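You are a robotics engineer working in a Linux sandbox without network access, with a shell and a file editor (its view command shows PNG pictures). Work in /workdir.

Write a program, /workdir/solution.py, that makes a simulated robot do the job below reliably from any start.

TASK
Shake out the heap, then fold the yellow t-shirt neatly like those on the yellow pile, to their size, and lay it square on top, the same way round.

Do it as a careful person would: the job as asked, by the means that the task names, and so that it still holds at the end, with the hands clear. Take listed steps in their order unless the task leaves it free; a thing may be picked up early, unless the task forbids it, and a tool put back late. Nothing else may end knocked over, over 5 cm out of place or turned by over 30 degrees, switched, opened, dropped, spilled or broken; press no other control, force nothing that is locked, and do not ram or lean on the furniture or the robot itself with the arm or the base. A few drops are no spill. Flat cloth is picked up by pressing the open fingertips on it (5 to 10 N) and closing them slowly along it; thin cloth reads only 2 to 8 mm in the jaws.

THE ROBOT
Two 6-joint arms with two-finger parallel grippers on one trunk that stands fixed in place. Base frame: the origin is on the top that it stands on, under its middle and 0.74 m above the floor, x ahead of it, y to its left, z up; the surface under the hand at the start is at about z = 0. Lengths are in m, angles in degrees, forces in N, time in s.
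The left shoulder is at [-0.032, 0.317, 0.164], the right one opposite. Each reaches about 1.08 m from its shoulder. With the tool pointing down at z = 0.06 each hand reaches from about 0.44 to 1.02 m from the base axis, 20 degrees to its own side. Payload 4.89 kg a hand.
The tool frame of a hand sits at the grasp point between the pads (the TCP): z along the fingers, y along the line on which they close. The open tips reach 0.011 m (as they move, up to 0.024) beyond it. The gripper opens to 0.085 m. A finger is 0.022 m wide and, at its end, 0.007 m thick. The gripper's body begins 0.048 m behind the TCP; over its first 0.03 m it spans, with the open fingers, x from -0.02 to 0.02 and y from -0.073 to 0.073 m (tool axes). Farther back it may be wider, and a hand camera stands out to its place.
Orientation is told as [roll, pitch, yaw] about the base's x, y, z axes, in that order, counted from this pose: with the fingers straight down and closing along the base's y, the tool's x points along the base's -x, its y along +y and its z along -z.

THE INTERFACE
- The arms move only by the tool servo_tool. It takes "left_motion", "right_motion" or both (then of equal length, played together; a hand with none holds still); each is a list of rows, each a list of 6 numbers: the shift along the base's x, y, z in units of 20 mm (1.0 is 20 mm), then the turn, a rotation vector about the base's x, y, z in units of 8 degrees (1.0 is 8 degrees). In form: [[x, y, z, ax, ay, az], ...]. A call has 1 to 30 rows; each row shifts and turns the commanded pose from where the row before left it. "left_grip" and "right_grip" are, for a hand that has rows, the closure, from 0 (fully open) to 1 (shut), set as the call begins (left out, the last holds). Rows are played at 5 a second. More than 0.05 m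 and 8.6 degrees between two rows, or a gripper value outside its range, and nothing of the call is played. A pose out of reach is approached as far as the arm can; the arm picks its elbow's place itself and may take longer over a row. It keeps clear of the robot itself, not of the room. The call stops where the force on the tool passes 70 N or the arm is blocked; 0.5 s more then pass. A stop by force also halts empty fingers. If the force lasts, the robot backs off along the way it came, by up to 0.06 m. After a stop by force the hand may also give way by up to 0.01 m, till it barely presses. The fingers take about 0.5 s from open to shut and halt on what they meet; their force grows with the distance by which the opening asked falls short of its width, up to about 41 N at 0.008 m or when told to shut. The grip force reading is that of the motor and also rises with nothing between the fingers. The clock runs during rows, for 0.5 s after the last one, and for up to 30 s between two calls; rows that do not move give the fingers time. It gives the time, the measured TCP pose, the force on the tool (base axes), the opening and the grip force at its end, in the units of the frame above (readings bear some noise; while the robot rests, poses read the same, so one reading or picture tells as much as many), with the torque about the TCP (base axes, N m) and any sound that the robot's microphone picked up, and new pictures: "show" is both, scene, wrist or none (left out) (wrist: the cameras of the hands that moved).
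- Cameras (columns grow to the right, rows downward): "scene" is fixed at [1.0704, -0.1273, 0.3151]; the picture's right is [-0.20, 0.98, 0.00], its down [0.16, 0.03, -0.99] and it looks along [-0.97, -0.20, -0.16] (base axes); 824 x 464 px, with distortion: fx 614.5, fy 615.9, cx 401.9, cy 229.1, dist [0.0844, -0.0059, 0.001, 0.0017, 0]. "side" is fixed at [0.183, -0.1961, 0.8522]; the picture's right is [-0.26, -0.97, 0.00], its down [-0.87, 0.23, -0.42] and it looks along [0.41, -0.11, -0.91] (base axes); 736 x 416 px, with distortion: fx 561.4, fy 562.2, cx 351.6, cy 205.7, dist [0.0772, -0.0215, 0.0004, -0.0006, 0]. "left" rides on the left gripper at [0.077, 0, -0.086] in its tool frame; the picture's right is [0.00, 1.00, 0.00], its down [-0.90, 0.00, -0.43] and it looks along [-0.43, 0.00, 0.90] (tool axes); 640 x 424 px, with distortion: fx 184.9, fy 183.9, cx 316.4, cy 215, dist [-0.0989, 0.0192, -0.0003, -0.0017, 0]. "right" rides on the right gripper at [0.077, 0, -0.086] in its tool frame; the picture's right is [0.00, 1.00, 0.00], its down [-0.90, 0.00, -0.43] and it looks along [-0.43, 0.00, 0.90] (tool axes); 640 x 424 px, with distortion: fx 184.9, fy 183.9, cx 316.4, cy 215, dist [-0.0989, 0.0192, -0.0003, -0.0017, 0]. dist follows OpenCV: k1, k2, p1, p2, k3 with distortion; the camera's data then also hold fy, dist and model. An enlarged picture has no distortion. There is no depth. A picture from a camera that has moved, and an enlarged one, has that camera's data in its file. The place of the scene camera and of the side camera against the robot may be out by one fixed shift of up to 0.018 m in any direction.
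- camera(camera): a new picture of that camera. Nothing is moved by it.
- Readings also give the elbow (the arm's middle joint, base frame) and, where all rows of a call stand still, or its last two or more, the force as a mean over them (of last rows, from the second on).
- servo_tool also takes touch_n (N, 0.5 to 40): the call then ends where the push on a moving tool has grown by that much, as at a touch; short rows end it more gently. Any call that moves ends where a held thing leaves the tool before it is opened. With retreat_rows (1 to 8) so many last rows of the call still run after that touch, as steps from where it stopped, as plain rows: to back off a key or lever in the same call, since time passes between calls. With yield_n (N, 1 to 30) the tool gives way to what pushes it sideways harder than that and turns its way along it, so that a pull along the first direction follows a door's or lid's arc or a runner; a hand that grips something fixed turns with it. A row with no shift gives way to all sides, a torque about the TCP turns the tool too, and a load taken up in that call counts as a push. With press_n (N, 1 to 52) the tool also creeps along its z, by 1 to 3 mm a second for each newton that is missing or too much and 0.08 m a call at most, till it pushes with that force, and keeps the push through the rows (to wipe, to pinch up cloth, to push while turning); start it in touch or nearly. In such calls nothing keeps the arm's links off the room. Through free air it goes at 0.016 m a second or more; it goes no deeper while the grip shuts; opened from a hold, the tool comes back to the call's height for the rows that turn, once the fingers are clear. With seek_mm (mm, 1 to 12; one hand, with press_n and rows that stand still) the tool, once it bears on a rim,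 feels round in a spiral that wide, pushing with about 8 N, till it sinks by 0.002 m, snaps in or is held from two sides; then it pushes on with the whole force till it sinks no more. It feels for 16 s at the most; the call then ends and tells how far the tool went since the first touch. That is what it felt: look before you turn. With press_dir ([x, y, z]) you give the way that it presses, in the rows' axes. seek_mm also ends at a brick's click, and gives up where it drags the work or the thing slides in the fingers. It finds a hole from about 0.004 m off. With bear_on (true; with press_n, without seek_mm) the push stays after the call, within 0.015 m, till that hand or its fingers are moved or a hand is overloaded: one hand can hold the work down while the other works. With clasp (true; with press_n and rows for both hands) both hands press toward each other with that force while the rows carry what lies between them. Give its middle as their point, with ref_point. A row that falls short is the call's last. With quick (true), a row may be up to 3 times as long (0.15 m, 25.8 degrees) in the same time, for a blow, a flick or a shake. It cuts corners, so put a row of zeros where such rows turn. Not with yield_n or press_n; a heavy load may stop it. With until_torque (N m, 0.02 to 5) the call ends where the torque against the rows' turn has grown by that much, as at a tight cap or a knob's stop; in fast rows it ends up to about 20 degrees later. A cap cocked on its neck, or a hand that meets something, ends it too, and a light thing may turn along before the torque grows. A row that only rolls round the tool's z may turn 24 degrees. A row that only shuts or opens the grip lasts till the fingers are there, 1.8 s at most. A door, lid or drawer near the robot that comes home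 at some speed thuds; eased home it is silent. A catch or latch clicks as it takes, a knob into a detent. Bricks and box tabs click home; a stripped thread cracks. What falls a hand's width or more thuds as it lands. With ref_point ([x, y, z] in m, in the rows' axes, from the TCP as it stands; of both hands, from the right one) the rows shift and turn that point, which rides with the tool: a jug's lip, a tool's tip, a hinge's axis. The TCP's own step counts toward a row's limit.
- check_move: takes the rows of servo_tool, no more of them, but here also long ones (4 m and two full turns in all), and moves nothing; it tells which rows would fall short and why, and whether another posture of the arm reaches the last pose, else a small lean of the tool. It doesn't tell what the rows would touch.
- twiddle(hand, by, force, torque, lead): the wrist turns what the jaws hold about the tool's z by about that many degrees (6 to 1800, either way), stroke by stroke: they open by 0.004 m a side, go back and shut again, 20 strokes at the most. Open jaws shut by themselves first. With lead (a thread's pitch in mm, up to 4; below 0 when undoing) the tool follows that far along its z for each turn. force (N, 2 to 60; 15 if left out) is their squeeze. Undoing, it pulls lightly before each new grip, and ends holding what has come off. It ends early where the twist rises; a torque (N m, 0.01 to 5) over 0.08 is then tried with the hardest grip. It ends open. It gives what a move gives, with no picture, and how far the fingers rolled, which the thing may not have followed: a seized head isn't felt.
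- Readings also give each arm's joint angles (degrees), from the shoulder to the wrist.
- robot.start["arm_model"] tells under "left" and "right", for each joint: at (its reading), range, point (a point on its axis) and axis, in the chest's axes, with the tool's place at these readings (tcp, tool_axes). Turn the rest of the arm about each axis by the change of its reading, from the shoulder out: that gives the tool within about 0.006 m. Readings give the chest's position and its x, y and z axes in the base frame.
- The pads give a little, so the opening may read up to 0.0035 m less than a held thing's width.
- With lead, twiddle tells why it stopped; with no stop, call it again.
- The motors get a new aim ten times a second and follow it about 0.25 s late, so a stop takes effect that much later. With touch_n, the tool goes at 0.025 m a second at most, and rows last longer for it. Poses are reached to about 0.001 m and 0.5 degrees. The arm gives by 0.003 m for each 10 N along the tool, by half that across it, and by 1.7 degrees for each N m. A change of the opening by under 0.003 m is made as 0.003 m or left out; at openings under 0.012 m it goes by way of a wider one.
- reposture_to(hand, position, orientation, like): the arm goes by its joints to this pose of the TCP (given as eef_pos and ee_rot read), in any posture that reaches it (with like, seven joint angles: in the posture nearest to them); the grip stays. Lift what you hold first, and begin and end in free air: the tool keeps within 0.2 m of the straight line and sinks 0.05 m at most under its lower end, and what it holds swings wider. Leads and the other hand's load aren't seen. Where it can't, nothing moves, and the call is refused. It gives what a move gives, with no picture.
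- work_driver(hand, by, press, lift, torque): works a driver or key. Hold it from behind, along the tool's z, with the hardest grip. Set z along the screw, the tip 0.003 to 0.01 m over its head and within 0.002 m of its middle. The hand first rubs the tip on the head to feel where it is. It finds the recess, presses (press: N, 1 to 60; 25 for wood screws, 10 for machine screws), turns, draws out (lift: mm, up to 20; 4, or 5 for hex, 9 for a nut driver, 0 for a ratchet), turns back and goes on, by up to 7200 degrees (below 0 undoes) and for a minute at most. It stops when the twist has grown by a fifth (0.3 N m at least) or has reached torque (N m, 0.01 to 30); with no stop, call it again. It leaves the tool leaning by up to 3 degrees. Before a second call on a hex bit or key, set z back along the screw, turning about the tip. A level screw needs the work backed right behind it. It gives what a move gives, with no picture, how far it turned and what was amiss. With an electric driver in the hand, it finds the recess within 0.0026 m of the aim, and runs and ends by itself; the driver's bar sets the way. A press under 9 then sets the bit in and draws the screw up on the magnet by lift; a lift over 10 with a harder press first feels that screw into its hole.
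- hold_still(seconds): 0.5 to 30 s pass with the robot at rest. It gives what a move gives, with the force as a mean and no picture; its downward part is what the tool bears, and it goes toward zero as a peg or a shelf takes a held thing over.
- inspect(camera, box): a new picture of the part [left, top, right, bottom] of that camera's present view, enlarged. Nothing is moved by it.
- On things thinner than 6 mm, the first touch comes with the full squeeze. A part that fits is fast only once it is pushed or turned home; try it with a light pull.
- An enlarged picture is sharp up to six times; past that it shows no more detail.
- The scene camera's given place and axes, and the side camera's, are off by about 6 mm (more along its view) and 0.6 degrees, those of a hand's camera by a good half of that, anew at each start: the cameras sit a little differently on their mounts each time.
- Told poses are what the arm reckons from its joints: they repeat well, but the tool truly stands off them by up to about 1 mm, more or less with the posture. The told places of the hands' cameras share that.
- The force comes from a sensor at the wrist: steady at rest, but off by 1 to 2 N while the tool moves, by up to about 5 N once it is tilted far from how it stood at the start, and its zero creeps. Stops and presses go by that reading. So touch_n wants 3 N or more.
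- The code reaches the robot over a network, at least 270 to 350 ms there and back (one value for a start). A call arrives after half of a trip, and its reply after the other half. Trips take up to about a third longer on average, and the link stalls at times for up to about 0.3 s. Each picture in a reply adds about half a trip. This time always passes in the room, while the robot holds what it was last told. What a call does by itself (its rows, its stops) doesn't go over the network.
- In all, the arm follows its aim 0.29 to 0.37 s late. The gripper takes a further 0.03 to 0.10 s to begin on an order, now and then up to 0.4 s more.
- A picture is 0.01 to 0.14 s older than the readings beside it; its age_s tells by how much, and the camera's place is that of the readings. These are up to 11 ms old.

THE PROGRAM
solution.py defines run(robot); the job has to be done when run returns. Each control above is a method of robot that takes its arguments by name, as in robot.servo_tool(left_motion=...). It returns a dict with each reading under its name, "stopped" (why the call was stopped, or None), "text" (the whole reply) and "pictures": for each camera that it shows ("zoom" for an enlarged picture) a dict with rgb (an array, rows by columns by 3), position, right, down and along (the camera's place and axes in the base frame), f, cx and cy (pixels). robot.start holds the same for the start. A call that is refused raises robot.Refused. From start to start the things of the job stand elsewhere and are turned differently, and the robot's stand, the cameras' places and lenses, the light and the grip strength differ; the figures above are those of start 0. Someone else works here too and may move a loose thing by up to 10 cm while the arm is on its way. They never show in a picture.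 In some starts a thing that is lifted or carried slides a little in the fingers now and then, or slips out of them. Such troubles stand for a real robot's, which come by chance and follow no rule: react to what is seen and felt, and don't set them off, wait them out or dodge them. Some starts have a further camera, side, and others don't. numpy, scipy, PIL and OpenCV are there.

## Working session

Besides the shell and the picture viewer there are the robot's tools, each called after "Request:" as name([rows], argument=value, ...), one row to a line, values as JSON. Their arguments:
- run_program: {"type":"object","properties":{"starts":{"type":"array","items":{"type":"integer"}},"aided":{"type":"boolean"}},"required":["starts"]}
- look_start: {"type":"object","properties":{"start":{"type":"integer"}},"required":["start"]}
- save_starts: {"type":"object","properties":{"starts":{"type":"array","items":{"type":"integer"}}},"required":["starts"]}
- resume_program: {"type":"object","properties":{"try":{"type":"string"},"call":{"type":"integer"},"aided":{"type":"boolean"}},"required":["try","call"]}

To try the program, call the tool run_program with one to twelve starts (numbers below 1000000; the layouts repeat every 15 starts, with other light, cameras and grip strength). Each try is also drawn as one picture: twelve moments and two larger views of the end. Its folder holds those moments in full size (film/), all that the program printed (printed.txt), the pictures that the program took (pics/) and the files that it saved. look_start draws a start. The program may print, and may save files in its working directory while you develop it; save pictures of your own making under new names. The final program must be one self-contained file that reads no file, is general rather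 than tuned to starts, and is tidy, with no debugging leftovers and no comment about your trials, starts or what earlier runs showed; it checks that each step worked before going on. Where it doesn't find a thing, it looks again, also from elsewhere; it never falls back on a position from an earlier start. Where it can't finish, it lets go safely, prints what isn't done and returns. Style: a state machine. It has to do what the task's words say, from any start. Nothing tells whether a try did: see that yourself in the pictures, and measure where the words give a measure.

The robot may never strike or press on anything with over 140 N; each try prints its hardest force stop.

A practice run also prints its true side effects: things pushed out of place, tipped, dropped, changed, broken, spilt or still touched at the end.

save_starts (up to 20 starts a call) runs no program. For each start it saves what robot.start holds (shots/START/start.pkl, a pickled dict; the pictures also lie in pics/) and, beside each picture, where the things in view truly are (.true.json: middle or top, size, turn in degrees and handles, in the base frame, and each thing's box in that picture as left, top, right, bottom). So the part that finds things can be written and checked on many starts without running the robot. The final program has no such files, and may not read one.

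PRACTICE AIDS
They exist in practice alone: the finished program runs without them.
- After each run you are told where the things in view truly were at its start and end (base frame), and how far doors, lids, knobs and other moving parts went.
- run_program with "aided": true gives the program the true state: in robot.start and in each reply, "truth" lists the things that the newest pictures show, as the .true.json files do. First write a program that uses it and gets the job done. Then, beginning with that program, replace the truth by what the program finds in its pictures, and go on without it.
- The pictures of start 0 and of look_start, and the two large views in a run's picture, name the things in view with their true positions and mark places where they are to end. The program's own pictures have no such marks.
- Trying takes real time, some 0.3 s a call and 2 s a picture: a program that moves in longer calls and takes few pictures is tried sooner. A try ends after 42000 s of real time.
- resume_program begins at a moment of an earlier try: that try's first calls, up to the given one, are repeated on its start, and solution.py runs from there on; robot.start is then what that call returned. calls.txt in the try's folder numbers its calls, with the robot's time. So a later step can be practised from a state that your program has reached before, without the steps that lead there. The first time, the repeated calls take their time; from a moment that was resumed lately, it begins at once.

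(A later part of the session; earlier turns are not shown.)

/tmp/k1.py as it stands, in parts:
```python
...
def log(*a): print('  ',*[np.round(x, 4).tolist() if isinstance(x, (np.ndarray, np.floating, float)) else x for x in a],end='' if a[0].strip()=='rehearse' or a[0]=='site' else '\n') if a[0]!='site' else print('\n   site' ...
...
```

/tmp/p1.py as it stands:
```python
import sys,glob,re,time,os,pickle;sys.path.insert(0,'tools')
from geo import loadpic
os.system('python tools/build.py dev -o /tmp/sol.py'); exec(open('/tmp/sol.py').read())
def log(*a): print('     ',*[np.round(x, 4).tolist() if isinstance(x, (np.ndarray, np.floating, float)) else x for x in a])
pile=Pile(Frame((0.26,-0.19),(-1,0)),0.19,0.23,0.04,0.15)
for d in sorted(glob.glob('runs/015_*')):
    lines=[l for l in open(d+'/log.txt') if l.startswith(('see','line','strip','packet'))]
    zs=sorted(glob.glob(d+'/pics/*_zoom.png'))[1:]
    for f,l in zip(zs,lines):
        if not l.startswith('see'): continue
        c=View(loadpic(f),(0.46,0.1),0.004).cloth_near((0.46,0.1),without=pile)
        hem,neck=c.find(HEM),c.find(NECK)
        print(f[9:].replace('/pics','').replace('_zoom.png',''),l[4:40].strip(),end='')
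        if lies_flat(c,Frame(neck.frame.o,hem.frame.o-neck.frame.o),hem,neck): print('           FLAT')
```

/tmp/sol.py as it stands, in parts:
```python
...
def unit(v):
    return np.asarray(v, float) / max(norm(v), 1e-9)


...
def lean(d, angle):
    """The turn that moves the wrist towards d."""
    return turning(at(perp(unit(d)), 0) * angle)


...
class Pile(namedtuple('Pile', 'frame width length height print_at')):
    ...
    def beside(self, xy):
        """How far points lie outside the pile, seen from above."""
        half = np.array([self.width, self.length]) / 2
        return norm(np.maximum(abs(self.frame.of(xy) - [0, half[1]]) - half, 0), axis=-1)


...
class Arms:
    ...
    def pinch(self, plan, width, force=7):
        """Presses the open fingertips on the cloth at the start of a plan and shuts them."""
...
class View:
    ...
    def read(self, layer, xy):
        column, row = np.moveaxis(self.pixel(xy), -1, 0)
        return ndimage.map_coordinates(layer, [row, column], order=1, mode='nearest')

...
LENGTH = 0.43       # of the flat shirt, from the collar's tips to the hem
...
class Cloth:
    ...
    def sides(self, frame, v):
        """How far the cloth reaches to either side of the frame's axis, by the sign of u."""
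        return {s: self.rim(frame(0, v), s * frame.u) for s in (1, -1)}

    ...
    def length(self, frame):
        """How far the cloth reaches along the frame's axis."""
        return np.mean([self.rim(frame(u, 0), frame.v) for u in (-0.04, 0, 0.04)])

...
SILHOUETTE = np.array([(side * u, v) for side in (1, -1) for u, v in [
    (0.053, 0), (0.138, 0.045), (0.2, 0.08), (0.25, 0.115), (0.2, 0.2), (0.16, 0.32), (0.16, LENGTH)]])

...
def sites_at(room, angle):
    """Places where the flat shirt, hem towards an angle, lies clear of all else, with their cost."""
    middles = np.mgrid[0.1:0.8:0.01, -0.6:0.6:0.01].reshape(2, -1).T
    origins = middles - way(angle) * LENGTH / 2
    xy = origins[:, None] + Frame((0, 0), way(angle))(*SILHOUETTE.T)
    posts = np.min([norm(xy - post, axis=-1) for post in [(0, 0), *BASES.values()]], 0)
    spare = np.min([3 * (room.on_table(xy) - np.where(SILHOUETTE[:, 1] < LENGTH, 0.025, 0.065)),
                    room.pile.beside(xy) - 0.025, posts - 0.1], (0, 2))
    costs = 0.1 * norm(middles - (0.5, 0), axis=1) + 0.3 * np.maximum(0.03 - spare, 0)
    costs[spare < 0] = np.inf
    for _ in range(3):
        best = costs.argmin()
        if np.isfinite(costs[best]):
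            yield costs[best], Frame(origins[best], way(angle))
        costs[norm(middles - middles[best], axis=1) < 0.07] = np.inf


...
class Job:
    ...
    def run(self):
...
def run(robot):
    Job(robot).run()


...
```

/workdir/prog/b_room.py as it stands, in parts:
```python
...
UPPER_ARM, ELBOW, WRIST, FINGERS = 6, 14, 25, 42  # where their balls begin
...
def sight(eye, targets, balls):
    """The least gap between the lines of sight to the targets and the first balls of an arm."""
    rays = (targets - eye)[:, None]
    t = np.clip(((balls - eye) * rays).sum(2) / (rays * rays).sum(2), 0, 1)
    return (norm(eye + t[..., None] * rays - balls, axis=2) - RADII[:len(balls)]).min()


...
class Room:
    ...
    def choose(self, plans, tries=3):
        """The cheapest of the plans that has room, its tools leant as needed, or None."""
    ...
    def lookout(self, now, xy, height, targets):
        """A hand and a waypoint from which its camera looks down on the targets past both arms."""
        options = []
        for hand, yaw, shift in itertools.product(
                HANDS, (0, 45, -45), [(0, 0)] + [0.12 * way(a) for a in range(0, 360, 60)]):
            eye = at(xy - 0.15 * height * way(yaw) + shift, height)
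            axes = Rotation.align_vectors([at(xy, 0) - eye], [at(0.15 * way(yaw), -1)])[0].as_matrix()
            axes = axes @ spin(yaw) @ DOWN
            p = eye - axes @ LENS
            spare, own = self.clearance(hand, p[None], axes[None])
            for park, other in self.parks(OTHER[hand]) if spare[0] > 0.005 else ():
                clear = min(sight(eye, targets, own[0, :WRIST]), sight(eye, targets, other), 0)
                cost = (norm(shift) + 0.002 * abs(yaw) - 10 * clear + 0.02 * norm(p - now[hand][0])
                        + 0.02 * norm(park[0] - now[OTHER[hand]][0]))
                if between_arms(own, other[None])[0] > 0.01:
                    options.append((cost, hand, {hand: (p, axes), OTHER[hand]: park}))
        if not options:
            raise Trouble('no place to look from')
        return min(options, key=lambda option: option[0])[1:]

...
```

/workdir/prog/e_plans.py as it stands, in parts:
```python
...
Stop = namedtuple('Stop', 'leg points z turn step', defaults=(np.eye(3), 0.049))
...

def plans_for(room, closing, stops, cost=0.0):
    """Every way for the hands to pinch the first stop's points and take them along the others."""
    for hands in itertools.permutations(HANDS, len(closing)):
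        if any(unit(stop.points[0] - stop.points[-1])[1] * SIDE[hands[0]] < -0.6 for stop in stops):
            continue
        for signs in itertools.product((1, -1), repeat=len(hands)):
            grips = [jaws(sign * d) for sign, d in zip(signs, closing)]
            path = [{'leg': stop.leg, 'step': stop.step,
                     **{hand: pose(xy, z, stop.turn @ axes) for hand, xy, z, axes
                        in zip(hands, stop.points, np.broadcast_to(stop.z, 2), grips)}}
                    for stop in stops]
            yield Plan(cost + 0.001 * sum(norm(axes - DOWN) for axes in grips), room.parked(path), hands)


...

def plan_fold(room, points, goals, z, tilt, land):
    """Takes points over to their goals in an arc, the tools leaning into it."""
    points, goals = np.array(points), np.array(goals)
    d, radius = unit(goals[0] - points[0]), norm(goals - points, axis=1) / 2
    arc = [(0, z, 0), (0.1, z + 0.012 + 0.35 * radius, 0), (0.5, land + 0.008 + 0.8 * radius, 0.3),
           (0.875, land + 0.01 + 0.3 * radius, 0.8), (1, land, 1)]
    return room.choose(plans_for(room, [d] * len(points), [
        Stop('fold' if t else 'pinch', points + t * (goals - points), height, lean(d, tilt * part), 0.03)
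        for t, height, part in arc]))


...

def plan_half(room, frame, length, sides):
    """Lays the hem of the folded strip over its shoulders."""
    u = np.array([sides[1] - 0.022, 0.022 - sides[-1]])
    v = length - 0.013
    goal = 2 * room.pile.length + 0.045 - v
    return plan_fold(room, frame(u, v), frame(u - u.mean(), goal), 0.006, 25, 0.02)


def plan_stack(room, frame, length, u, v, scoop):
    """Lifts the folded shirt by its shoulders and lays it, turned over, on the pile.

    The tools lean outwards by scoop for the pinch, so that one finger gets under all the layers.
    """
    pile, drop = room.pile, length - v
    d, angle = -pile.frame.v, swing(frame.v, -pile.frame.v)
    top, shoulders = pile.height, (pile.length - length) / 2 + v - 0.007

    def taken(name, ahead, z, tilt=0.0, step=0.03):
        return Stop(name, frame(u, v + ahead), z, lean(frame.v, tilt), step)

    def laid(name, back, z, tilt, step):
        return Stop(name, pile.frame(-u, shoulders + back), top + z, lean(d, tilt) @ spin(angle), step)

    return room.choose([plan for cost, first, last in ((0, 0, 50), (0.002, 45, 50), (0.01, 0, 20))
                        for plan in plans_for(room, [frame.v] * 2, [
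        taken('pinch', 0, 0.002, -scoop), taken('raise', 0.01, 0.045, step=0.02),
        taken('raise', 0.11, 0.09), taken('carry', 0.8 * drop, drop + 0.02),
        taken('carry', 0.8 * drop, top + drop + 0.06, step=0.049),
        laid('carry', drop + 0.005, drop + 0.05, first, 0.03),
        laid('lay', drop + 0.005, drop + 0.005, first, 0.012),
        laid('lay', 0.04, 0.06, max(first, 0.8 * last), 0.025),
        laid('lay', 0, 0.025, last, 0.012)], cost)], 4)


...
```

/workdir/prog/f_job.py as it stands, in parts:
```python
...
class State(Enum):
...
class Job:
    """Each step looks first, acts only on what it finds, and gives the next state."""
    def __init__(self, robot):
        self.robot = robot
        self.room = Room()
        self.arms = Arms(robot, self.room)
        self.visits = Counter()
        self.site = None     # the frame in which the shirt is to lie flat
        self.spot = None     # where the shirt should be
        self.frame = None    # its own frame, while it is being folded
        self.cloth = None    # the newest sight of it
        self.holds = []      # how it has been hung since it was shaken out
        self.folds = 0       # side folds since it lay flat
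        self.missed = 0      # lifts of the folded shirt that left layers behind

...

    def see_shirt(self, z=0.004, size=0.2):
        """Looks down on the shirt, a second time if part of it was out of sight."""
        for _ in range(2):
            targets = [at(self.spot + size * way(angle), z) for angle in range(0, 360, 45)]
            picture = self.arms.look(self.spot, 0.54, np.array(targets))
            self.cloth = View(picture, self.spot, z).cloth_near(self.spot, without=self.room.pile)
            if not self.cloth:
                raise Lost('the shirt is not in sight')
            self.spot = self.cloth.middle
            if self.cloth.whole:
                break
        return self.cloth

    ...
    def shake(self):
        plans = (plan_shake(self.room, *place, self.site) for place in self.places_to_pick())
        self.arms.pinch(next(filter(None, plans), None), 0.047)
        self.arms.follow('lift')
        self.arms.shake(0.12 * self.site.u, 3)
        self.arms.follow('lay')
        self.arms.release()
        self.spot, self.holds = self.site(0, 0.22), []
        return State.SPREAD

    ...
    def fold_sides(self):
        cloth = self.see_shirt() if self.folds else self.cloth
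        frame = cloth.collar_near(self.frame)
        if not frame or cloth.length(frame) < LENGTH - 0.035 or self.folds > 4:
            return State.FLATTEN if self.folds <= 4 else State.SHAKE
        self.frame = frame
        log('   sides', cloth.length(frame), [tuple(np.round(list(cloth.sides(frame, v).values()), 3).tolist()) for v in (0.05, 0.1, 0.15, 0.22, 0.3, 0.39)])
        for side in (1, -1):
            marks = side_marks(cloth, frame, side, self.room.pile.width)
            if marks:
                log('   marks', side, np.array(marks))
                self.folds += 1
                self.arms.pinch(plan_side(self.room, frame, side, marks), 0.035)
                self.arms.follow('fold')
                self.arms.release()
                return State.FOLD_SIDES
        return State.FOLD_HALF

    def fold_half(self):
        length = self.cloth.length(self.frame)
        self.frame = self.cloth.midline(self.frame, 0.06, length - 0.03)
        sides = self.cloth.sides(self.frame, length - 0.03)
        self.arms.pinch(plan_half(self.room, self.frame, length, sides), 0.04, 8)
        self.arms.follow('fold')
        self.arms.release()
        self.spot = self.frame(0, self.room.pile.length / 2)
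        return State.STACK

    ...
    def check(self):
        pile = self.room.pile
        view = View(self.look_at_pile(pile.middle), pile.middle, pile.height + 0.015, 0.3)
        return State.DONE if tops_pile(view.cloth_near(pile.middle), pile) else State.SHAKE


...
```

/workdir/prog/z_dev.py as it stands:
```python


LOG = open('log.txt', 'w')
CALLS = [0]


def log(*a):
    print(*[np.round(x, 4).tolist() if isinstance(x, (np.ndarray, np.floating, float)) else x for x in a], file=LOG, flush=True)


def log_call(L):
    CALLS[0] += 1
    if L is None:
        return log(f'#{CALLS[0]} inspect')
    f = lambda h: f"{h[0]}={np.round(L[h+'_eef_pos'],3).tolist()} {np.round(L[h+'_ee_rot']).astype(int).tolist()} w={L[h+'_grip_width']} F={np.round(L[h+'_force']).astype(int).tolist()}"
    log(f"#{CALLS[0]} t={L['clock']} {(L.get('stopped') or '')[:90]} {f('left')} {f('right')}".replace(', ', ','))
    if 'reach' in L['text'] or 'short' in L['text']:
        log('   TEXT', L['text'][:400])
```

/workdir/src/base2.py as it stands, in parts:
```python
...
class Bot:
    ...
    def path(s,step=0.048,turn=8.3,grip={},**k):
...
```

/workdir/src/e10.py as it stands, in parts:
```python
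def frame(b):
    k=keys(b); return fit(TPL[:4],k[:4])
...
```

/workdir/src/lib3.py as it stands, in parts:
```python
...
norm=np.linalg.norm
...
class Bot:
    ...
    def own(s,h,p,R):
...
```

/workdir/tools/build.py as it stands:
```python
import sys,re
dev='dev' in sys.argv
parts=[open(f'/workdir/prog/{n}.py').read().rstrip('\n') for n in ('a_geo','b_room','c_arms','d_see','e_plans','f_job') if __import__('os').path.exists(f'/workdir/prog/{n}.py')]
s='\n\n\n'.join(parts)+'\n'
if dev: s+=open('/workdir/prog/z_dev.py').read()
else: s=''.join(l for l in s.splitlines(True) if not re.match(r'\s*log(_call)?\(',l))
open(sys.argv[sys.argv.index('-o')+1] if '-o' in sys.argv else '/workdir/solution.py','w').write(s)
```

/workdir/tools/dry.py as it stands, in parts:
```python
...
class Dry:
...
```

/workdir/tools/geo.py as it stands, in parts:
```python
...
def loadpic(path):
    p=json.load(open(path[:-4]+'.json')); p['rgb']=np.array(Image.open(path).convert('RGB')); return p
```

```bash
cd /workdir; python - <<'EOF'
s=open('prog/e_plans.py').read()
s=s.replace("""    (0.053, 0), (0.138, 0.045), (0.2, 0.08), (0.25, 0.115), (0.2, 0.2), (0.16, 0.32), (0.16, LENGTH)]])""","""    (0.053, 0), (0.095, 0.025), (0.138, 0.045), (0.2, 0.08), (0.25, 0.115), (0.2, 0.2), (0.16, 0.32),
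    (0.16, LENGTH)]])""")
s=s.replace("room.pile.beside(xy) - 0.025, posts - 0.1], (0, 2))","(room.pile.beside(xy) - 0.025) / 2, posts - 0.1], (0, 2))")
open('prog/e_plans.py','w').write(s)
EOF
cat > /tmp/d2.py <<'EOF'
import sys,glob,os,time; sys.path.insert(0,'/workdir/tools'); os.chdir('/tmp')
from dry import *
from geo import loadpic
os.system('python /workdir/tools/build.py dev -o /tmp/sol.py'); sys.path.insert(0,'/tmp')
import sol as S
R='/workdir/runs/'
class D(Dry):
    class Refused(Exception): pass
    def inspect(s,**k):
        o=s.o(); o['pictures']={'zoom':loadpic(s.pics.pop(0))}; return o
    def servo_tool(s,**k):
        o=Dry.servo_tool(s,**k)
        if k.get('show'): o['pictures']={h:loadpic(s.wrist.pop(0)) for h in ('left','right')}
        return o
z=lambda r:sorted(glob.glob(R+f'{r}/pics/*_zoom.png'))
w=lambda r:[f for f in sorted(glob.glob(R+f'{r}/pics/*.png')) if f[-8:] in('left.png','ight.png') and '/000' not in f]
a=z('015_start9'); p=z('016_start24')[0]
r=D([0.3867,0.0498,0.3216],[0.3525,-0.4365,0.3694],[[]]); r.pics=[p]+a[:-1]+[p,a[-1]]; r.wrist=w('016_start24')[:4]+w('015_start9'); r.start=r.o()
t=time.time()
try: S.run(r)
finally: print(time.time()-t,r.t)
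EOF
python /tmp/d2.py; grep -v '^#' /tmp/log.txt | cut -c1-200
```

```text
FOLD_HALF: no room for the arms
FLATTEN: the shirt is not in sight
7.840405702590942 194.79999999999995
== SURVEY 0
   floor 1 0 1 0.4042
   floor 1 0 2 0.5426
   floor 1 0 3 0.4664
   floor 1 2 3 0.1115
   floor 2 2 3 0.1366
edges [(0, 0.728, True), (90, 0.536, False), (180, 0.04, False), (-90, 0.944, True)]
pile [0.1283, -0.1926] 177.1376 0.1817 0.2203 0.0273
site 0.016 [0.225, 0.051] -3
  rehearse 0.0055
  rehearse 0.0001
  rehearse 0.0001
  rehearse 0.0001
  rehearse 0.0069
site 0.0179 [0.215, 0.161] -3
  rehearse 0.005
  rehearse 0.0001
  rehearse 0.001
  rehearse 0.0001
  rehearse 0.0346
chosen [0.2253, 0.0507] -2.8624
== SHAKE 6.3
== SPREAD 26.2
line [0.457, -0.1082] [0.487, 0.3438] 0.453
== FLATTEN 49.2
see 0.0015 0.0103 -0.0795 0.2892 0.0 0.1433 -2.1214 -6.9591
hold hem False [0.2253, 0.0507] -2.8624 0.0001
== FLATTEN 71.8
see 0.0023 0.0039 0.0054 0.3829 0.0 1.005 179.3953 -179.062
hold shoulders True [0.2253, 0.0507] -2.8624 0.0027
== FLATTEN 94.8
see 0.0022 0.0015 0.0194 0.3944 0.188 0.0 2.4169 15.7747
hold hem False [0.2253, 0.0507] -2.8624 0.0192
== FLATTEN 118.2
see 0.0021 0.0013 0.0043 0.4223 0.302 0.0 0.9539 4.0939
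== FOLD_SIDES 121.3
   collar 0.0016 [0.0, -0.0002] 0.8124
   sides 0.4227 [(0.14, 0.152), (0.225, 0.196), (0.219, 0.195), (0.155, 0.16), (0.146, 0.159), (0.148, 0.154)]
   marks 1 [[0.1237, 0.219, 0.1018], [0.4027, 0.138, 0.1088]]
== FOLD_SIDES 131.9
   collar 0.0014 [-0.0007, 0.0018] 0.123
   sides 0.4267 [(0.094, 0.141), (0.097, 0.191), (0.1, 0.19), (0.104, 0.153), (0.109, 0.151), (0.103, 0.143)]
   marks -1 [[0.1107, 0.18, 0.0897], [0.4067, 0.128, 0.0907]]
== FOLD_SIDES 147.6
   collar 0.0017 [-0.0009, 0.0009] -0.571
   sides 0.429 [(0.096, 0.093), (0.099, 0.096), (0.1, 0.097), (0.102, 0.099), (0.102, 0.102), (0.094, 0.104)]
== FOLD_HALF 150.7
!! TROUBLE Trouble('no room for the arms')
== FOLD_SIDES 150.7
   collar 0.0016 [-0.0038, 0.007] -0.3165
== FLATTEN 152.0
!! TROUBLE Lost('the shirt is not in sight')
== SURVEY 153.5
   floor 2 0 1 0.1053
   floor 2 0 3 0.2818
   floor 2 1 3 0.2248
edges [(5, 0.72, True), (95, 0.172, False), (-175, 0.032, False), (-85, 0.588, True)]
== SHAKE 157.9
== SPREAD 190.1/tmp/sol.py:776: RuntimeWarning: All-NaN slice encountered
  tints.append(tint - np.nanmedian(tint[norm(view.xy - (0.3, 0), axis=-1) < 0.22]))
Traceback (most recent call last):
  File "/tmp/d2.py", line 20, in <module>
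    try: S.run(r)
         ~~~~~^^^
  File "/tmp/sol.py", line 1350, in run
    Job(robot).run()
    ~~~~~~~~~~~~~~^^
  File "/tmp/sol.py", line 1135, in run
    state = steps[state]()
  File "/tmp/sol.py", line 1248, in spread
    cloth, site = self.see_shirt(), self.site
                  ~~~~~~~~~~~~~~^^
  File "/tmp/sol.py", line 1160, in see_shirt
    picture = self.arms.look(self.spot, 0.54, np.array(targets))
  File "/tmp/sol.py", line 536, in look
    return self.robot.inspect(camera=hand, box=ZOOM)['pictures']['zoom']
           ~~~~~~~~~~~~~~~~~~^^^^^^^^^^^^^^^^^^^^^^^
  File "/tmp/d2.py", line 10, in inspect
    o=s.o(); o['pictures']={'zoom':loadpic(s.pics.pop(0))}; return o
                                           ~~~~~~~~~~^^^
IndexError: pop from empty list
```

```bash
cd /workdir; python - <<'EOF'
s=open('prog/e_plans.py').read()
a=s.index('def plan_half'); b=s.index('def plan_stack')
s=s[:a]+'''def plan_half(room, frame, length, sides):
    """Lays the hem of the folded strip over its shoulders, pinching as near the hem as there is room."""
    u = np.array([sides[1] - 0.022, 0.022 - sides[-1]])
    return first_of(plan_fold(room, frame(u, v), frame(u - u.mean(), 2 * room.pile.length + 0.045 - v),
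                              0.006, 25, 0.02) for v in length - np.arange(0.013, 0.05, 0.008))


'''+s[b:]
s=s.replace('''def plans_for(''','''def first_of(plans):
    return next(filter(None, plans), None)


def plans_for(''')
open('prog/e_plans.py','w').write(s)
s=open('prog/f_job.py').read()
s=s.replace("self.arms.pinch(next(filter(None, plans), None), 0.047)","self.arms.pinch(first_of(plans), 0.047)")
s=s.replace("""        if not frame or cloth.length(frame) < LENGTH - 0.035 or self.folds > 4:
            return State.FLATTEN if self.folds <= 4 else State.SHAKE
""","""        if self.folds > 5:
            return State.SHAKE
        if not frame or cloth.length(frame) < LENGTH - 0.035:
            return State.FLATTEN
""")
s=s.replace("""    def fold_half(self):
""","""    def fold_half(self):
        self.folds += 1
""").replace("# side folds since it lay flat","# folds begun since it lay flat")
open('prog/f_job.py','w').write(s)
EOF
python /tmp/d2.py; grep -v '^#' /tmp/log.txt | cut -c1-200 | tail -22; grep '^#' /tmp/log.txt | tail -22 | cut -c1-170
```

```text
The shirt is folded and lies on the pile.
8.245418071746826 194.00000000000003
== FOLD_SIDES 121.3
   collar 0.0016 [0.0, -0.0002] 0.8124
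   sides 0.4227 [(0.14, 0.152), (0.225, 0.196), (0.219, 0.195), (0.155, 0.16), (0.146, 0.159), (0.148, 0.154)]
   marks 1 [[0.1237, 0.219, 0.1018], [0.4027, 0.138, 0.1088]]
== FOLD_SIDES 131.9
   collar 0.0014 [-0.0007, 0.0018] 0.123
   sides 0.4267 [(0.094, 0.141), (0.097, 0.191), (0.1, 0.19), (0.104, 0.153), (0.109, 0.151), (0.103, 0.143)]
   marks -1 [[0.1107, 0.18, 0.0897], [0.4067, 0.128, 0.0907]]
== FOLD_SIDES 147.6
   collar 0.0017 [-0.0009, 0.0009] -0.571
   sides 0.429 [(0.096, 0.093), (0.099, 0.096), (0.1, 0.097), (0.102, 0.099), (0.102, 0.102), (0.094, 0.104)]
== FOLD_HALF 150.7
== STACK 162.9
   collar 0.0014 [-0.0043, 0.0087] -0.2058
   packet 0.2327 [0.189, 0.195, 0.196, 0.198, 0.202] 0.9073
pile again (array([ 0.128 , -0.1929]), 177.0, 0.182, 0.22)
   left behind 1 0.0 1.0
   left behind 1 0.0 0.0
   left behind -1 0.0 1.0
   left behind -1 0.0 0.0
== CHECK 190.1
   check [-0.0192, 0.0054, 0.0135, 0.0019] -0.0038 0.1629 0.1472 0.9323 1.2883
#57 t=141.3  l=[0.654,0.22,0.028] [0,-15,4] w=0.03500000000000001 F=[0,0,6] r=[0.361,0.254,0.026] [0,0,4] w=0.03500000000000001 F=[0,0,6]
#58 t=142.6  l=[0.654,0.22,0.028] [0,-15,4] w=0.003 F=[0,0,6] r=[0.361,0.254,0.026] [0,0,4] w=0.003 F=[0,0,6]
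#59 t=145.7  l=[0.659,0.132,0.033] [36,-12,-5] w=0.003 F=[0,0,6] r=[0.373,0.06,0.033] [35,0,4] w=0.003 F=[0,0,6]
#60 t=147.6  l=[0.651,0.112,0.085] [36,-12,-5] w=0.032 F=[0,0,0] r=[0.374,0.04,0.087] [35,0,4] w=0.032 F=[0,0,0]
#61 t=150.7  l=[0.475,0.11,0.456] [0,0,0] w=0.085 F=[0,0,0] r=[0.42,-0.1,0.282] [0,0,0] w=0.032 F=[0,0,0]
#62 inspect
#63 t=155.0  l=[0.639,0.185,0.031] [0,-30,-85] w=0.04 F=[0,0,6] r=[0.65,0.033,0.031] [0,30,95] w=0.04 F=[0,0,6]
#64 t=156.3  l=[0.639,0.185,0.031] [0,-30,-85] w=0.003 F=[0,0,6] r=[0.65,0.033,0.031] [0,30,95] w=0.003 F=[0,0,6]
#65 t=161.0  l=[0.348,0.148,0.044] [25,0,-85] w=0.003 F=[0,0,0] r=[0.36,-0.004,0.044] [-25,0,95] w=0.003 F=[0,0,0]
#66 t=162.9  l=[0.333,0.147,0.1] [25,0,-85] w=0.032 F=[0,0,0] r=[0.345,-0.005,0.1] [-25,0,95] w=0.032 F=[0,0,0]
#67 t=166.6  l=[0.369,0.074,0.456] [0,0,0] w=0.085 F=[0,0,0] r=[0.42,-0.1,0.282] [0,0,0] w=0.032 F=[0,0,0]
#68 inspect
#69 t=169.1  l=[0.42,0.1,0.282] [0,0,0] w=0.085 F=[0,0,0] r=[0.138,-0.193,0.366] [0,0,0] w=0.085 F=[0,0,0]
#70 inspect
#71 t=173.4  l=[0.3,0.146,0.027] [10,0,-84] w=0.048 F=[0,0,6] r=[0.315,-0.005,0.027] [-10,0,96] w=0.048 F=[0,0,6]
#72 t=174.7  l=[0.3,0.146,0.027] [10,0,-84] w=0.003 F=[0,0,6] r=[0.315,-0.005,0.027] [-10,0,96] w=0.003 F=[0,0,6]
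#73 t=177.2  l=[0.413,0.158,0.116] [0,0,-84] w=0.003 F=[0,0,0] r=[0.428,0.006,0.116] [0,0,96] w=0.003 F=[0,0,0]
#74 t=183.5  l=[0.018,-0.111,0.296] [0,0,-93] w=0.003 F=[0,0,0] r=[0.01,-0.263,0.296] [0,0,87] w=0.003 F=[0,0,0]
#75 t=188.2  l=[0.234,-0.122,0.07] [-50,0,-93] w=0.003 F=[0,0,0] r=[0.215,-0.268,0.076] [21,12,96] w=0.003 F=[0,0,0]
#76 t=190.1  l=[0.26,-0.124,0.117] [-50,0,-93] w=0.032 F=[0,0,0] r=[0.227,-0.26,0.133] [21,12,96] w=0.032 F=[0,0,0]
#77 t=194.0  l=[0.5,-0.1,0.282] [0,0,0] w=0.032 F=[0,0,0] r=[0.138,-0.193,0.366] [0,0,0] w=0.085 F=[0,0,0]
#78 inspect
```

```bash
cd /workdir; python - <<'EOF'
s=open('prog/e_plans.py').read()
a=s.index('def plan_fold'); b=s.index('def plan_stack')
s=s[:a]+'''def folds_for(room, points, goals, z, tilt, land, cost=0.0):
    """Plans that take points over to their goals in an arc, the tools leaning into it."""
    points, goals = np.array(points), np.array(goals)
    d, radius = unit(goals[0] - points[0]), norm(goals - points, axis=1) / 2
    arc = [(0, z, 0), (0.1, z + 0.012 + 0.35 * radius, 0), (0.5, land + 0.008 + 0.8 * radius, 0.3),
           (0.875, land + 0.01 + 0.3 * radius, 0.8), (1, land, 1)]
    return plans_for(room, [d] * len(points), [
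        Stop('fold' if t else 'pinch', points + t * (goals - points), height, lean(d, tilt * part), 0.03)
        for t, height, part in arc], cost)


def plan_side(room, frame, side, marks):
    """Folds one side in; a mark gives v, the u that is pinched and the u that the fold passes."""
    return room.choose(folds_for(
        room, [frame(side * u, v) for v, u, _ in marks],
        [frame(side * (2 * crease - u), v) for v, u, crease in marks], 0.003, 35, 0.012))


def plan_half(room, frame, length, sides):
    """Lays the hem of the folded strip over its shoulders, pinching as near the hem as there is room."""
    u, plans = np.array([sides[1] - 0.022, 0.022 - sides[-1]]), []
    for inset in (0, 0.008, 0.016, 0.024, 0.032):
        v = length - 0.013 - inset
        plans += folds_for(room, frame(u, v), frame(u - u.mean(), 2 * room.pile.length + 0.045 - v),
                           0.006, 25, 0.02, inset / 2)
    return room.choose(plans)


'''+s[b:]
s=s.replace("top, shoulders = pile.height, (pile","top, shoulders = pile.height + 0.008, (pile")
open('prog/e_plans.py','w').write(s)
s=open('prog/f_job.py').read()
s=s.replace("pile.height + 0.015, 0.3)","pile.height + 0.02, 0.3)").replace("size=0.2)","size=0.27)")
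open('prog/f_job.py','w').write(s)
s=open('prog/b_room.py').read()
s=s.replace("clear = min(sight(eye, targets, own[0, :WRIST]), sight(eye, targets, other), 0)","clear = min(sight(eye, targets, own[0, :WRIST]), sight(eye, targets, other), 0.02)")
open('prog/b_room.py','w').write(s)
EOF
cat >> prog/z_dev.py <<'EOF'
    if L['clock'] > LIMIT:
        raise TimeUp


class TimeUp(BaseException):
    pass


class Spy:
    def __init__(self, robot):
        self.robot = robot

    def __getattr__(self, name):
        return getattr(self.robot, name)

    def inspect(self, **k):
        o = self.robot.inspect(**k)
        for t in o.get('truth') or []:
            if 'shirt' in t['name'] and (t['name'].startswith('yellow') or t['centre'][2] > 0.02):
                log('   TRUTH', str({k: v for k, v in t.items() if k not in ('box', 'boxes')}).replace(', ', ',')[:600])
        return o


def run(robot):
    try:
        Job(Spy(robot)).run()
    except TimeUp:
        print('time cap')


LIMIT = 290
EOF
python /tmp/d2.py; grep '^#' /tmp/log.txt | tail -22 | cut -c1-170 | grep -B1 -A3 inspect; timeout 300 python /tmp/k1.py 9 1 2 5 7 0 2>&1 | grep -E 'layout|->'; python tools/build.py dev; cp /tmp/d2.py /tmp/k1.py /tmp/p1.py /tmp/s3.py /tmp/rooms.pkl tools/
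```

```text
The shirt is folded and lies on the pile.
6.624197244644165 195.4
#61 t=152.1  l=[0.475,0.11,0.456] [0,0,0] w=0.085 F=[0,0,0] r=[0.42,-0.1,0.282] [0,0,0] w=0.032 F=[0,0,0]
#62 inspect
#63 t=156.4  l=[0.639,0.185,0.031] [0,-30,-85] w=0.04 F=[0,0,6] r=[0.65,0.033,0.031] [0,30,95] w=0.04 F=[0,0,6]
#64 t=157.7  l=[0.639,0.185,0.031] [0,-30,-85] w=0.003 F=[0,0,6] r=[0.65,0.033,0.031] [0,30,95] w=0.003 F=[0,0,6]
#65 t=162.4  l=[0.348,0.148,0.044] [25,0,-85] w=0.003 F=[0,0,0] r=[0.36,-0.004,0.044] [-25,0,95] w=0.003 F=[0,0,0]
--
#67 t=168.0  l=[0.369,0.074,0.456] [0,0,0] w=0.085 F=[0,0,0] r=[0.42,-0.1,0.282] [0,0,0] w=0.032 F=[0,0,0]
#68 inspect
#69 t=170.5  l=[0.42,0.1,0.282] [0,0,0] w=0.085 F=[0,0,0] r=[0.138,-0.193,0.366] [0,0,0] w=0.085 F=[0,0,0]
#70 inspect
#71 t=174.8  l=[0.3,0.146,0.027] [10,0,-84] w=0.048 F=[0,0,6] r=[0.315,-0.005,0.027] [-10,0,96] w=0.048 F=[0,0,6]
#72 t=176.1  l=[0.3,0.146,0.027] [10,0,-84] w=0.003 F=[0,0,6] r=[0.315,-0.005,0.027] [-10,0,96] w=0.003 F=[0,0,6]
#73 t=178.6  l=[0.413,0.158,0.116] [0,0,-84] w=0.003 F=[0,0,0] r=[0.428,0.006,0.116] [0,0,96] w=0.003 F=[0,0,0]
--
#77 t=195.4  l=[0.5,-0.1,0.282] [0,0,0] w=0.032 F=[0,0,0] r=[0.138,-0.193,0.366] [0,0,0] w=0.085 F=[0,0,0]
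#78 inspect
layout 9
  -> [0.215 0.071] -3 2.1s
layout 1
  -> [0.245 0.006] 1 2.4s
layout 2
  -> [0.226 0.015] 4 2.3s
layout 5
  -> [0.225 0.079] 3 1.3s
layout 7
  -> [0.145 0.099] 3 2.1s
layout 0
  -> [ 0.64  -0.195] -168 6.9s
```

Request:
run_program(starts=[150,151,152,153,154,155,156,157,159,161,163,164], aided=true)

```text
start 150: the program ran to its end; ended at 10 s after 6 calls; force stops 0; side effects: none; picture: runs/021_start150/film.png
truly, at the start (base frame, m): yellow t-shirt middle [0.493, -0.418, 0.032], its own corners (two of the hem, then the upper outer ends) [[0.456, -0.348, 0.002], [0.493, -0.41, 0.001], [0.424, -0.504, 0.001], [0.54, -0.336, 0.001]], the middle of its top edge [0.507, -0.504, 0.005], 21% lying open; folded yellow t-shirt middle [0.188, 0.1, 0.031], turned 132.0 degrees; folded yellow t-shirt middle [0.181, 0.093, 0.01], turned 129.0 degrees
truly, at the end (base frame, m): yellow t-shirt middle [0.493, -0.418, 0.032], its own corners (two of the hem, then the upper outer ends) [[0.456, -0.348, 0.002], [0.493, -0.41, 0.001], [0.424, -0.504, 0.001], [0.54, -0.336, 0.001]], the middle of its top edge [0.507, -0.504, 0.005], 21% lying open
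SURVEY: stopped in row 8 (right hand): the arm was blocked (forearm on something outside); the commanded pose is now the measured one
SURVEY: stopped in row 3 (right hand): the arm was blocked (forearm on something outside); the commanded pose is now the measured one
SURVEY: stopped in row 2 (right hand): the arm was blocked (forearm on something outside); the commanded pose is now the measured one
SURVEY: stopped in row 2 (right hand): the arm was blocked (forearm on something outside); the commanded pose is now the measured one
SURVEY: stopped in row 3 (right hand): the arm was blocked (forearm on something outside); the commanded pose is now the measured one
Not done: the shirt is not folded neatly on the pile (stuck at SURVEY).

start 151: the program ran to its end; ended at 246 s after 107 calls; force stops 9, the hardest at 168 N; side effects: none; picture: runs/021_start151/film.png
truly, at the start (base frame, m): yellow t-shirt middle [0.282, 0.352, 0.032], its own corners (two of the hem, then the upper outer ends) [[0.301, 0.275, 0.001], [0.28, 0.345, 0.001], [0.37, 0.419, 0.001], [0.217, 0.284, 0.001]], the middle of its top edge [0.289, 0.439, 0.005], 21% lying open
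truly, at the end (base frame, m): yellow t-shirt middle [0.505, 0.065, 0.013], its own corners (two of the hem, then the upper outer ends) [[0.451, 0.218, 0.002], [0.46, -0.077, 0.006], [0.504, -0.163, 0.026], [0.533, 0.29, 0.001]], the middle of its top edge [0.52, 0.053, 0.011], 32% lying open; folded yellow t-shirt middle [0.154, -0.226, 0.031], turned -109.0 degrees; folded yellow t-shirt middle [0.164, -0.223, 0.01], turned -112.0 degrees
SPREAD: stopped in row 6 (right hand): the force on the tool passed its limit at 143 N (the readings are from after the stop); the commanded pose is now the measured one
SPREAD: stopped in row 6 (right hand): the force on the tool passed its limit at 141 N (the readings are from after the stop); the commanded pose is now the measured one
SPREAD: stopped in row 6 (right hand): the force on the tool passed its limit at 144 N (the readings are from after the stop); the commanded pose is now the measured one
SPREAD: stopped in row 6 (right hand): the force on the tool passed its limit at 139 N (the readings are from after the stop); the commanded pose is now the measured one
SPREAD: stopped in row 6 (right hand): the force on the tool passed its limit at 128 N (the readings are from after the stop); the commanded pose is now the measured one
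SPREAD: stopped in row 6 (right hand): the force on the tool passed its limit at 166 N (the readings are from after the stop); the commanded pose is now the measured one
SPREAD: stopped in row 6 (right hand): the force on the tool passed its limit at 168 N (the readings are from after the stop); the commanded pose is now the measured one
SPREAD: stopped in row 6 (right hand): the force on the tool passed its limit at 160 N (the readings are from after the stop); the commanded pose is now the measured one
SPREAD: stopped in row 6 (right hand): the force on the tool passed its limit at 162 N (the readings are from after the stop); the commanded pose is now the measured one
Not done: the shirt is not folded neatly on the pile (stuck at SPREAD).

start 152: the program ran to its end; ended at 290 s after 107 calls; force stops 0; side effects: none; picture: runs/021_start152/film.png
truly, at the start (base frame, m): yellow t-shirt middle [0.26, 0.381, 0.032], its own corners (two of the hem, then the upper outer ends) [[0.277, 0.303, 0.001], [0.258, 0.373, 0.001], [0.351, 0.444, 0.001], [0.192, 0.315, 0.001]], the middle of its top edge [0.271, 0.467, 0.005], 21% lying open; light switch rocker middle [0.736, 0.65, 0.453], turned to 7.0 degrees (shut -7.0, open 7.0)
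truly, at the end (base frame, m): yellow t-shirt middle [0.458, 0.033, 0.006], its own corners (two of the hem, then the upper outer ends) [[0.318, 0.207, 0.002], [0.604, 0.249, 0.003], [0.581, -0.001, 0.022], [0.29, -0.029, 0.015]], the middle of its top edge [0.459, -0.05, 0.006], 76% lying open; folded yellow t-shirt middle [0.12, -0.236, 0.031], turned -96.0 degrees; folded yellow t-shirt middle [0.13, -0.239, 0.01], turned -99.0 degrees
truly, parts that move: light switch rocker turns from -7 (shut) to 7 (open) degrees: 7 at the start, 7 to 7 on the way, 7 at the end
SHAKE: the left arm fell short
time cap

start 153: the program ran to its end; ended at 293 s after 102 calls; force stops 0; side effects: tee is still touched; picture: runs/021_start153/film.png
truly, at the start (base frame, m): yellow t-shirt middle [0.276, 0.382, 0.032], its own corners (two of the hem, then the upper outer ends) [[0.272, 0.303, 0.001], [0.272, 0.376, 0.001], [0.38, 0.42, 0.001], [0.193, 0.336, 0.001]], the middle of its top edge [0.308, 0.463, 0.005], 21% lying open
truly, at the end (base frame, m): yellow t-shirt middle [0.431, 0.064, 0.006], its own corners (two of the hem, then the upper outer ends) [[0.647, 0.189, 0.006], [0.642, -0.053, 0.002], [0.324, -0.14, 0.007], [0.296, 0.225, 0.001]], the middle of its top edge [0.243, 0.057, 0.006], 82% lying open; folded yellow t-shirt middle [0.145, -0.172, 0.01], turned -90.0 degrees; folded yellow t-shirt middle [0.135, -0.177, 0.031], turned -88.0 degrees
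time cap

start 154: the program ran to its end; ended at 200 s after 71 calls; force stops 0; side effects: none; picture: runs/021_start154/film.png
truly, at the start (base frame, m): yellow t-shirt middle [0.269, 0.396, 0.032], its own corners (two of the hem, then the upper outer ends) [[0.261, 0.317, 0.001], [0.265, 0.39, 0.001], [0.375, 0.429, 0.001], [0.184, 0.355, 0.001]], the middle of its top edge [0.305, 0.476, 0.005], 21% lying open
truly, at the end (base frame, m): yellow t-shirt middle [0.165, -0.201, 0.058], its own corners (two of the hem, then the upper outer ends) [[0.236, -0.141, 0.046], [0.273, -0.221, 0.055], [0.19, -0.249, 0.06], [0.172, -0.207, 0.055]], the middle of its top edge [0.258, -0.189, 0.054], 24% lying open; folded yellow t-shirt middle [0.158, -0.193, 0.031], turned -91.0 degrees; folded yellow t-shirt middle [0.168, -0.191, 0.01], turned -94.0 degrees
The shirt is folded and lies on the pile.

start 155: the program ran to its end; ended at 292 s after 109 calls; force stops 0; side effects: tee is still touched; picture: runs/021_start155/film.png
truly, at the start (base frame, m): yellow t-shirt middle [0.409, 0.423, 0.032], its own corners (two of the hem, then the upper outer ends) [[0.413, 0.344, 0.001], [0.405, 0.416, 0.001], [0.507, 0.473, 0.001], [0.332, 0.368, 0.001]], the middle of its top edge [0.431, 0.507, 0.005], 21% lying open; light switch rocker middle [0.736, 0.7, 0.453], turned to 7.0 degrees (shut -7.0, open 7.0)
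truly, at the end (base frame, m): yellow t-shirt middle [0.494, 0.037, 0.254], its own corners (two of the hem, then the upper outer ends) [[0.533, -0.008, 0.165], [0.522, -0.165, 0.381], [0.464, -0.082, 0.062], [0.501, 0.254, 0.359]], the middle of its top edge [0.46, 0.16, 0.146], 25% lying open
truly, parts that move: light switch rocker turns from -7 (shut) to 7 (open) degrees: 7 at the start, 7 to 7 on the way, 7 at the end
time cap

start 156: the program ran to its end; ended at 287 s after 109 calls; force stops 9, the hardest at 185 N; side effects: none; picture: runs/021_start156/film.png
truly, at the start (base frame, m): yellow t-shirt middle [0.268, 0.384, 0.032], its own corners (two of the hem, then the upper outer ends) [[0.246, 0.308, 0.001], [0.263, 0.379, 0.001], [0.378, 0.398, 0.001], [0.177, 0.357, 0.001]], the middle of its top edge [0.318, 0.456, 0.005], 20% lying open
truly, at the end (base frame, m): yellow t-shirt middle [0.463, 0.027, 0.011], its own corners (two of the hem, then the upper outer ends) [[0.365, 0.265, 0.004], [0.43, 0.063, 0.001], [0.494, -0.224, 0.017], [0.474, 0.153, 0.001]], the middle of its top edge [0.545, -0.089, 0.007], 40% lying open; folded yellow t-shirt middle [0.145, -0.188, 0.031], turned -76.0 degrees; folded yellow t-shirt middle [0.155, -0.176, 0.01], turned -79.0 degrees
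SPREAD: stopped in row 6 (right hand): the force on the tool passed its limit at 134 N (the readings are from after the stop); the commanded pose is now the measured one
SPREAD: stopped in row 7 (right hand): the force on the tool passed its limit at 185 N (the readings are from after the stop); the commanded pose is now the measured one
SPREAD: stopped in row 6 (right hand): the force on the tool passed its limit at 129 N (the readings are from after the stop); the commanded pose is now the measured one
SPREAD: stopped in row 6 (right hand): the force on the tool passed its limit at 127 N (the readings are from after the stop); the commanded pose is now the measured one
SPREAD: stopped in row 6 (right hand): the force on the tool passed its limit at 138 N (the readings are from after the stop); the commanded pose is now the measured one
SPREAD: stopped in row 6 (right hand): the force on the tool passed its limit at 118 N (the readings are from after the stop); the commanded pose is now the measured one
SPREAD: stopped in row 6 (right hand): the force on the tool passed its limit at 157 N (the readings are from after the stop); the commanded pose is now the measured one
SPREAD: stopped in row 6 (right hand): the force on the tool passed its limit at 119 N (the readings are from after the stop); the commanded pose is now the measured one
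SPREAD: stopped in row 6 (right hand): the force on the tool passed its limit at 122 N (the readings are from after the stop); the commanded pose is now the measured one
Not done: the shirt is not folded neatly on the pile (stuck at SPREAD).

start 157: the program ran to its end; ended at 297 s after 108 calls; force stops 1, the hardest at 70 N; side effects: tee on the floor; picture: runs/021_start157/film.png
truly, at the start (base frame, m): yellow t-shirt middle [0.292, 0.421, 0.032], its own corners (two of the hem, then the upper outer ends) [[0.296, 0.342, 0.001], [0.288, 0.414, 0.001], [0.39, 0.471, 0.001], [0.215, 0.366, 0.001]], the middle of its top edge [0.314, 0.505, 0.005], 21% lying open; light switch rocker middle [0.636, 0.7, 0.453], turned to 7.0 degrees (shut -7.0, open 7.0)
truly, at the end (base frame, m): yellow t-shirt middle [-0.158, -0.16, -0.715], its own corners (two of the hem, then the upper outer ends) [[-0.127, -0.124, -0.739], [-0.227, -0.161, -0.738], [-0.148, -0.186, -0.717], [-0.126, 0.013, -0.725]], the middle of its top edge [-0.079, -0.215, -0.732], 20% lying open; folded yellow t-shirt middle [0.009, -0.172, 0.031], turned -103.0 degrees; folded yellow t-shirt middle [0.018, -0.173, 0.01], turned -106.0 degrees
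truly, parts that move: light switch rocker turns from -7 (shut) to 7 (open) degrees: 7 at the start, 7 to 7 on the way, 7 at the end
SHAKE: the right arm fell short
SHAKE: stopped in row 1 (left hand): the force on the tool passed its limit at 70 N (the readings are from after the stop); the commanded pose is now the measured one
SHAKE: the right arm fell short
SHAKE: the cloth is not in the fingers
time cap

start 159: the program ran to its end; ended at 171 s after 64 calls; force stops 0; side effects: none; picture: runs/021_start159/film.png
truly, at the start (base frame, m): yellow t-shirt middle [0.374, 0.414, 0.032], its own corners (two of the hem, then the upper outer ends) [[0.399, 0.339, 0.001], [0.373, 0.407, 0.001], [0.457, 0.488, 0.001], [0.314, 0.341, 0.001]], the middle of its top edge [0.374, 0.502, 0.005], 21% lying open
truly, at the end (base frame, m): yellow t-shirt middle [0.14, -0.195, 0.058], its own corners (two of the hem, then the upper outer ends) [[0.236, -0.19, 0.051], [0.253, -0.243, 0.052], [0.161, -0.182, 0.06], [0.153, -0.138, 0.058]], the middle of its top edge [0.232, -0.209, 0.05], 24% lying open; folded yellow t-shirt middle [0.131, -0.193, 0.031], turned -93.0 degrees; folded yellow t-shirt middle [0.141, -0.193, 0.01], turned -96.0 degrees
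The shirt is folded and lies on the pile.

start 161: the program ran to its end; ended at 211 s after 73 calls; force stops 0; side effects: none; picture: runs/021_start161/film.png
truly, at the start (base frame, m): yellow t-shirt middle [0.379, 0.36, 0.032], its own corners (two of the hem, then the upper outer ends) [[0.352, 0.286, 0.001], [0.373, 0.356, 0.001], [0.489, 0.367, 0.001], [0.286, 0.34, 0.001]], the middle of its top edge [0.433, 0.429, 0.005], 21% lying open
truly, at the end (base frame, m): yellow t-shirt middle [0.146, -0.187, 0.055], its own corners (two of the hem, then the upper outer ends) [[0.253, -0.133, 0.059], [0.264, -0.206, 0.052], [0.148, -0.194, 0.058], [0.143, -0.219, 0.046]], the middle of its top edge [0.231, -0.171, 0.047], 28% lying open; folded yellow t-shirt middle [0.143, -0.185, 0.031], turned -84.0 degrees; folded yellow t-shirt middle [0.155, -0.176, 0.01], turned -86.0 degrees
The shirt is folded and lies on the pile.

start 163: the program ran to its end; ended at 195 s after 73 calls; force stops 0; side effects: none; picture: runs/021_start163/film.png
truly, at the start (base frame, m): yellow t-shirt middle [0.39, 0.416, 0.032], its own corners (two of the hem, then the upper outer ends) [[0.405, 0.338, 0.001], [0.388, 0.409, 0.001], [0.482, 0.477, 0.001], [0.321, 0.351, 0.001]], the middle of its top edge [0.402, 0.502, 0.005], 20% lying open
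truly, at the end (base frame, m): yellow t-shirt middle [0.155, -0.199, 0.059], its own corners (two of the hem, then the upper outer ends) [[0.276, -0.178, 0.058], [0.252, -0.244, 0.053], [0.145, -0.249, 0.054], [0.173, -0.161, 0.056]], the middle of its top edge [0.231, -0.219, 0.049], 25% lying open; folded yellow t-shirt middle [0.146, -0.188, 0.031], turned -106.0 degrees; folded yellow t-shirt middle [0.155, -0.188, 0.01], turned -108.0 degrees
The shirt is folded and lies on the pile.

start 164: the program ran to its end; ended at 294 s after 105 calls; force stops 0; side effects: tee is still touched; picture: runs/021_start164/film.png
truly, at the start (base frame, m): yellow t-shirt middle [0.323, 0.371, 0.032], its own corners (two of the hem, then the upper outer ends) [[0.317, 0.292, 0.001], [0.319, 0.365, 0.001], [0.428, 0.407, 0.001], [0.239, 0.327, 0.001]], the middle of its top edge [0.357, 0.451, 0.005], 21% lying open
truly, at the end (base frame, m): yellow t-shirt middle [0.452, 0.039, 0.005], its own corners (two of the hem, then the upper outer ends) [[0.676, 0.185, 0.013], [0.663, -0.113, 0.002], [0.381, -0.144, 0.007], [0.386, 0.181, 0.001]], the middle of its top edge [0.263, 0.046, 0.002], 84% lying open; folded yellow t-shirt middle [0.147, -0.173, 0.01], turned -93.0 degrees; folded yellow t-shirt middle [0.137, -0.176, 0.031], turned -91.0 degrees
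time cap
```

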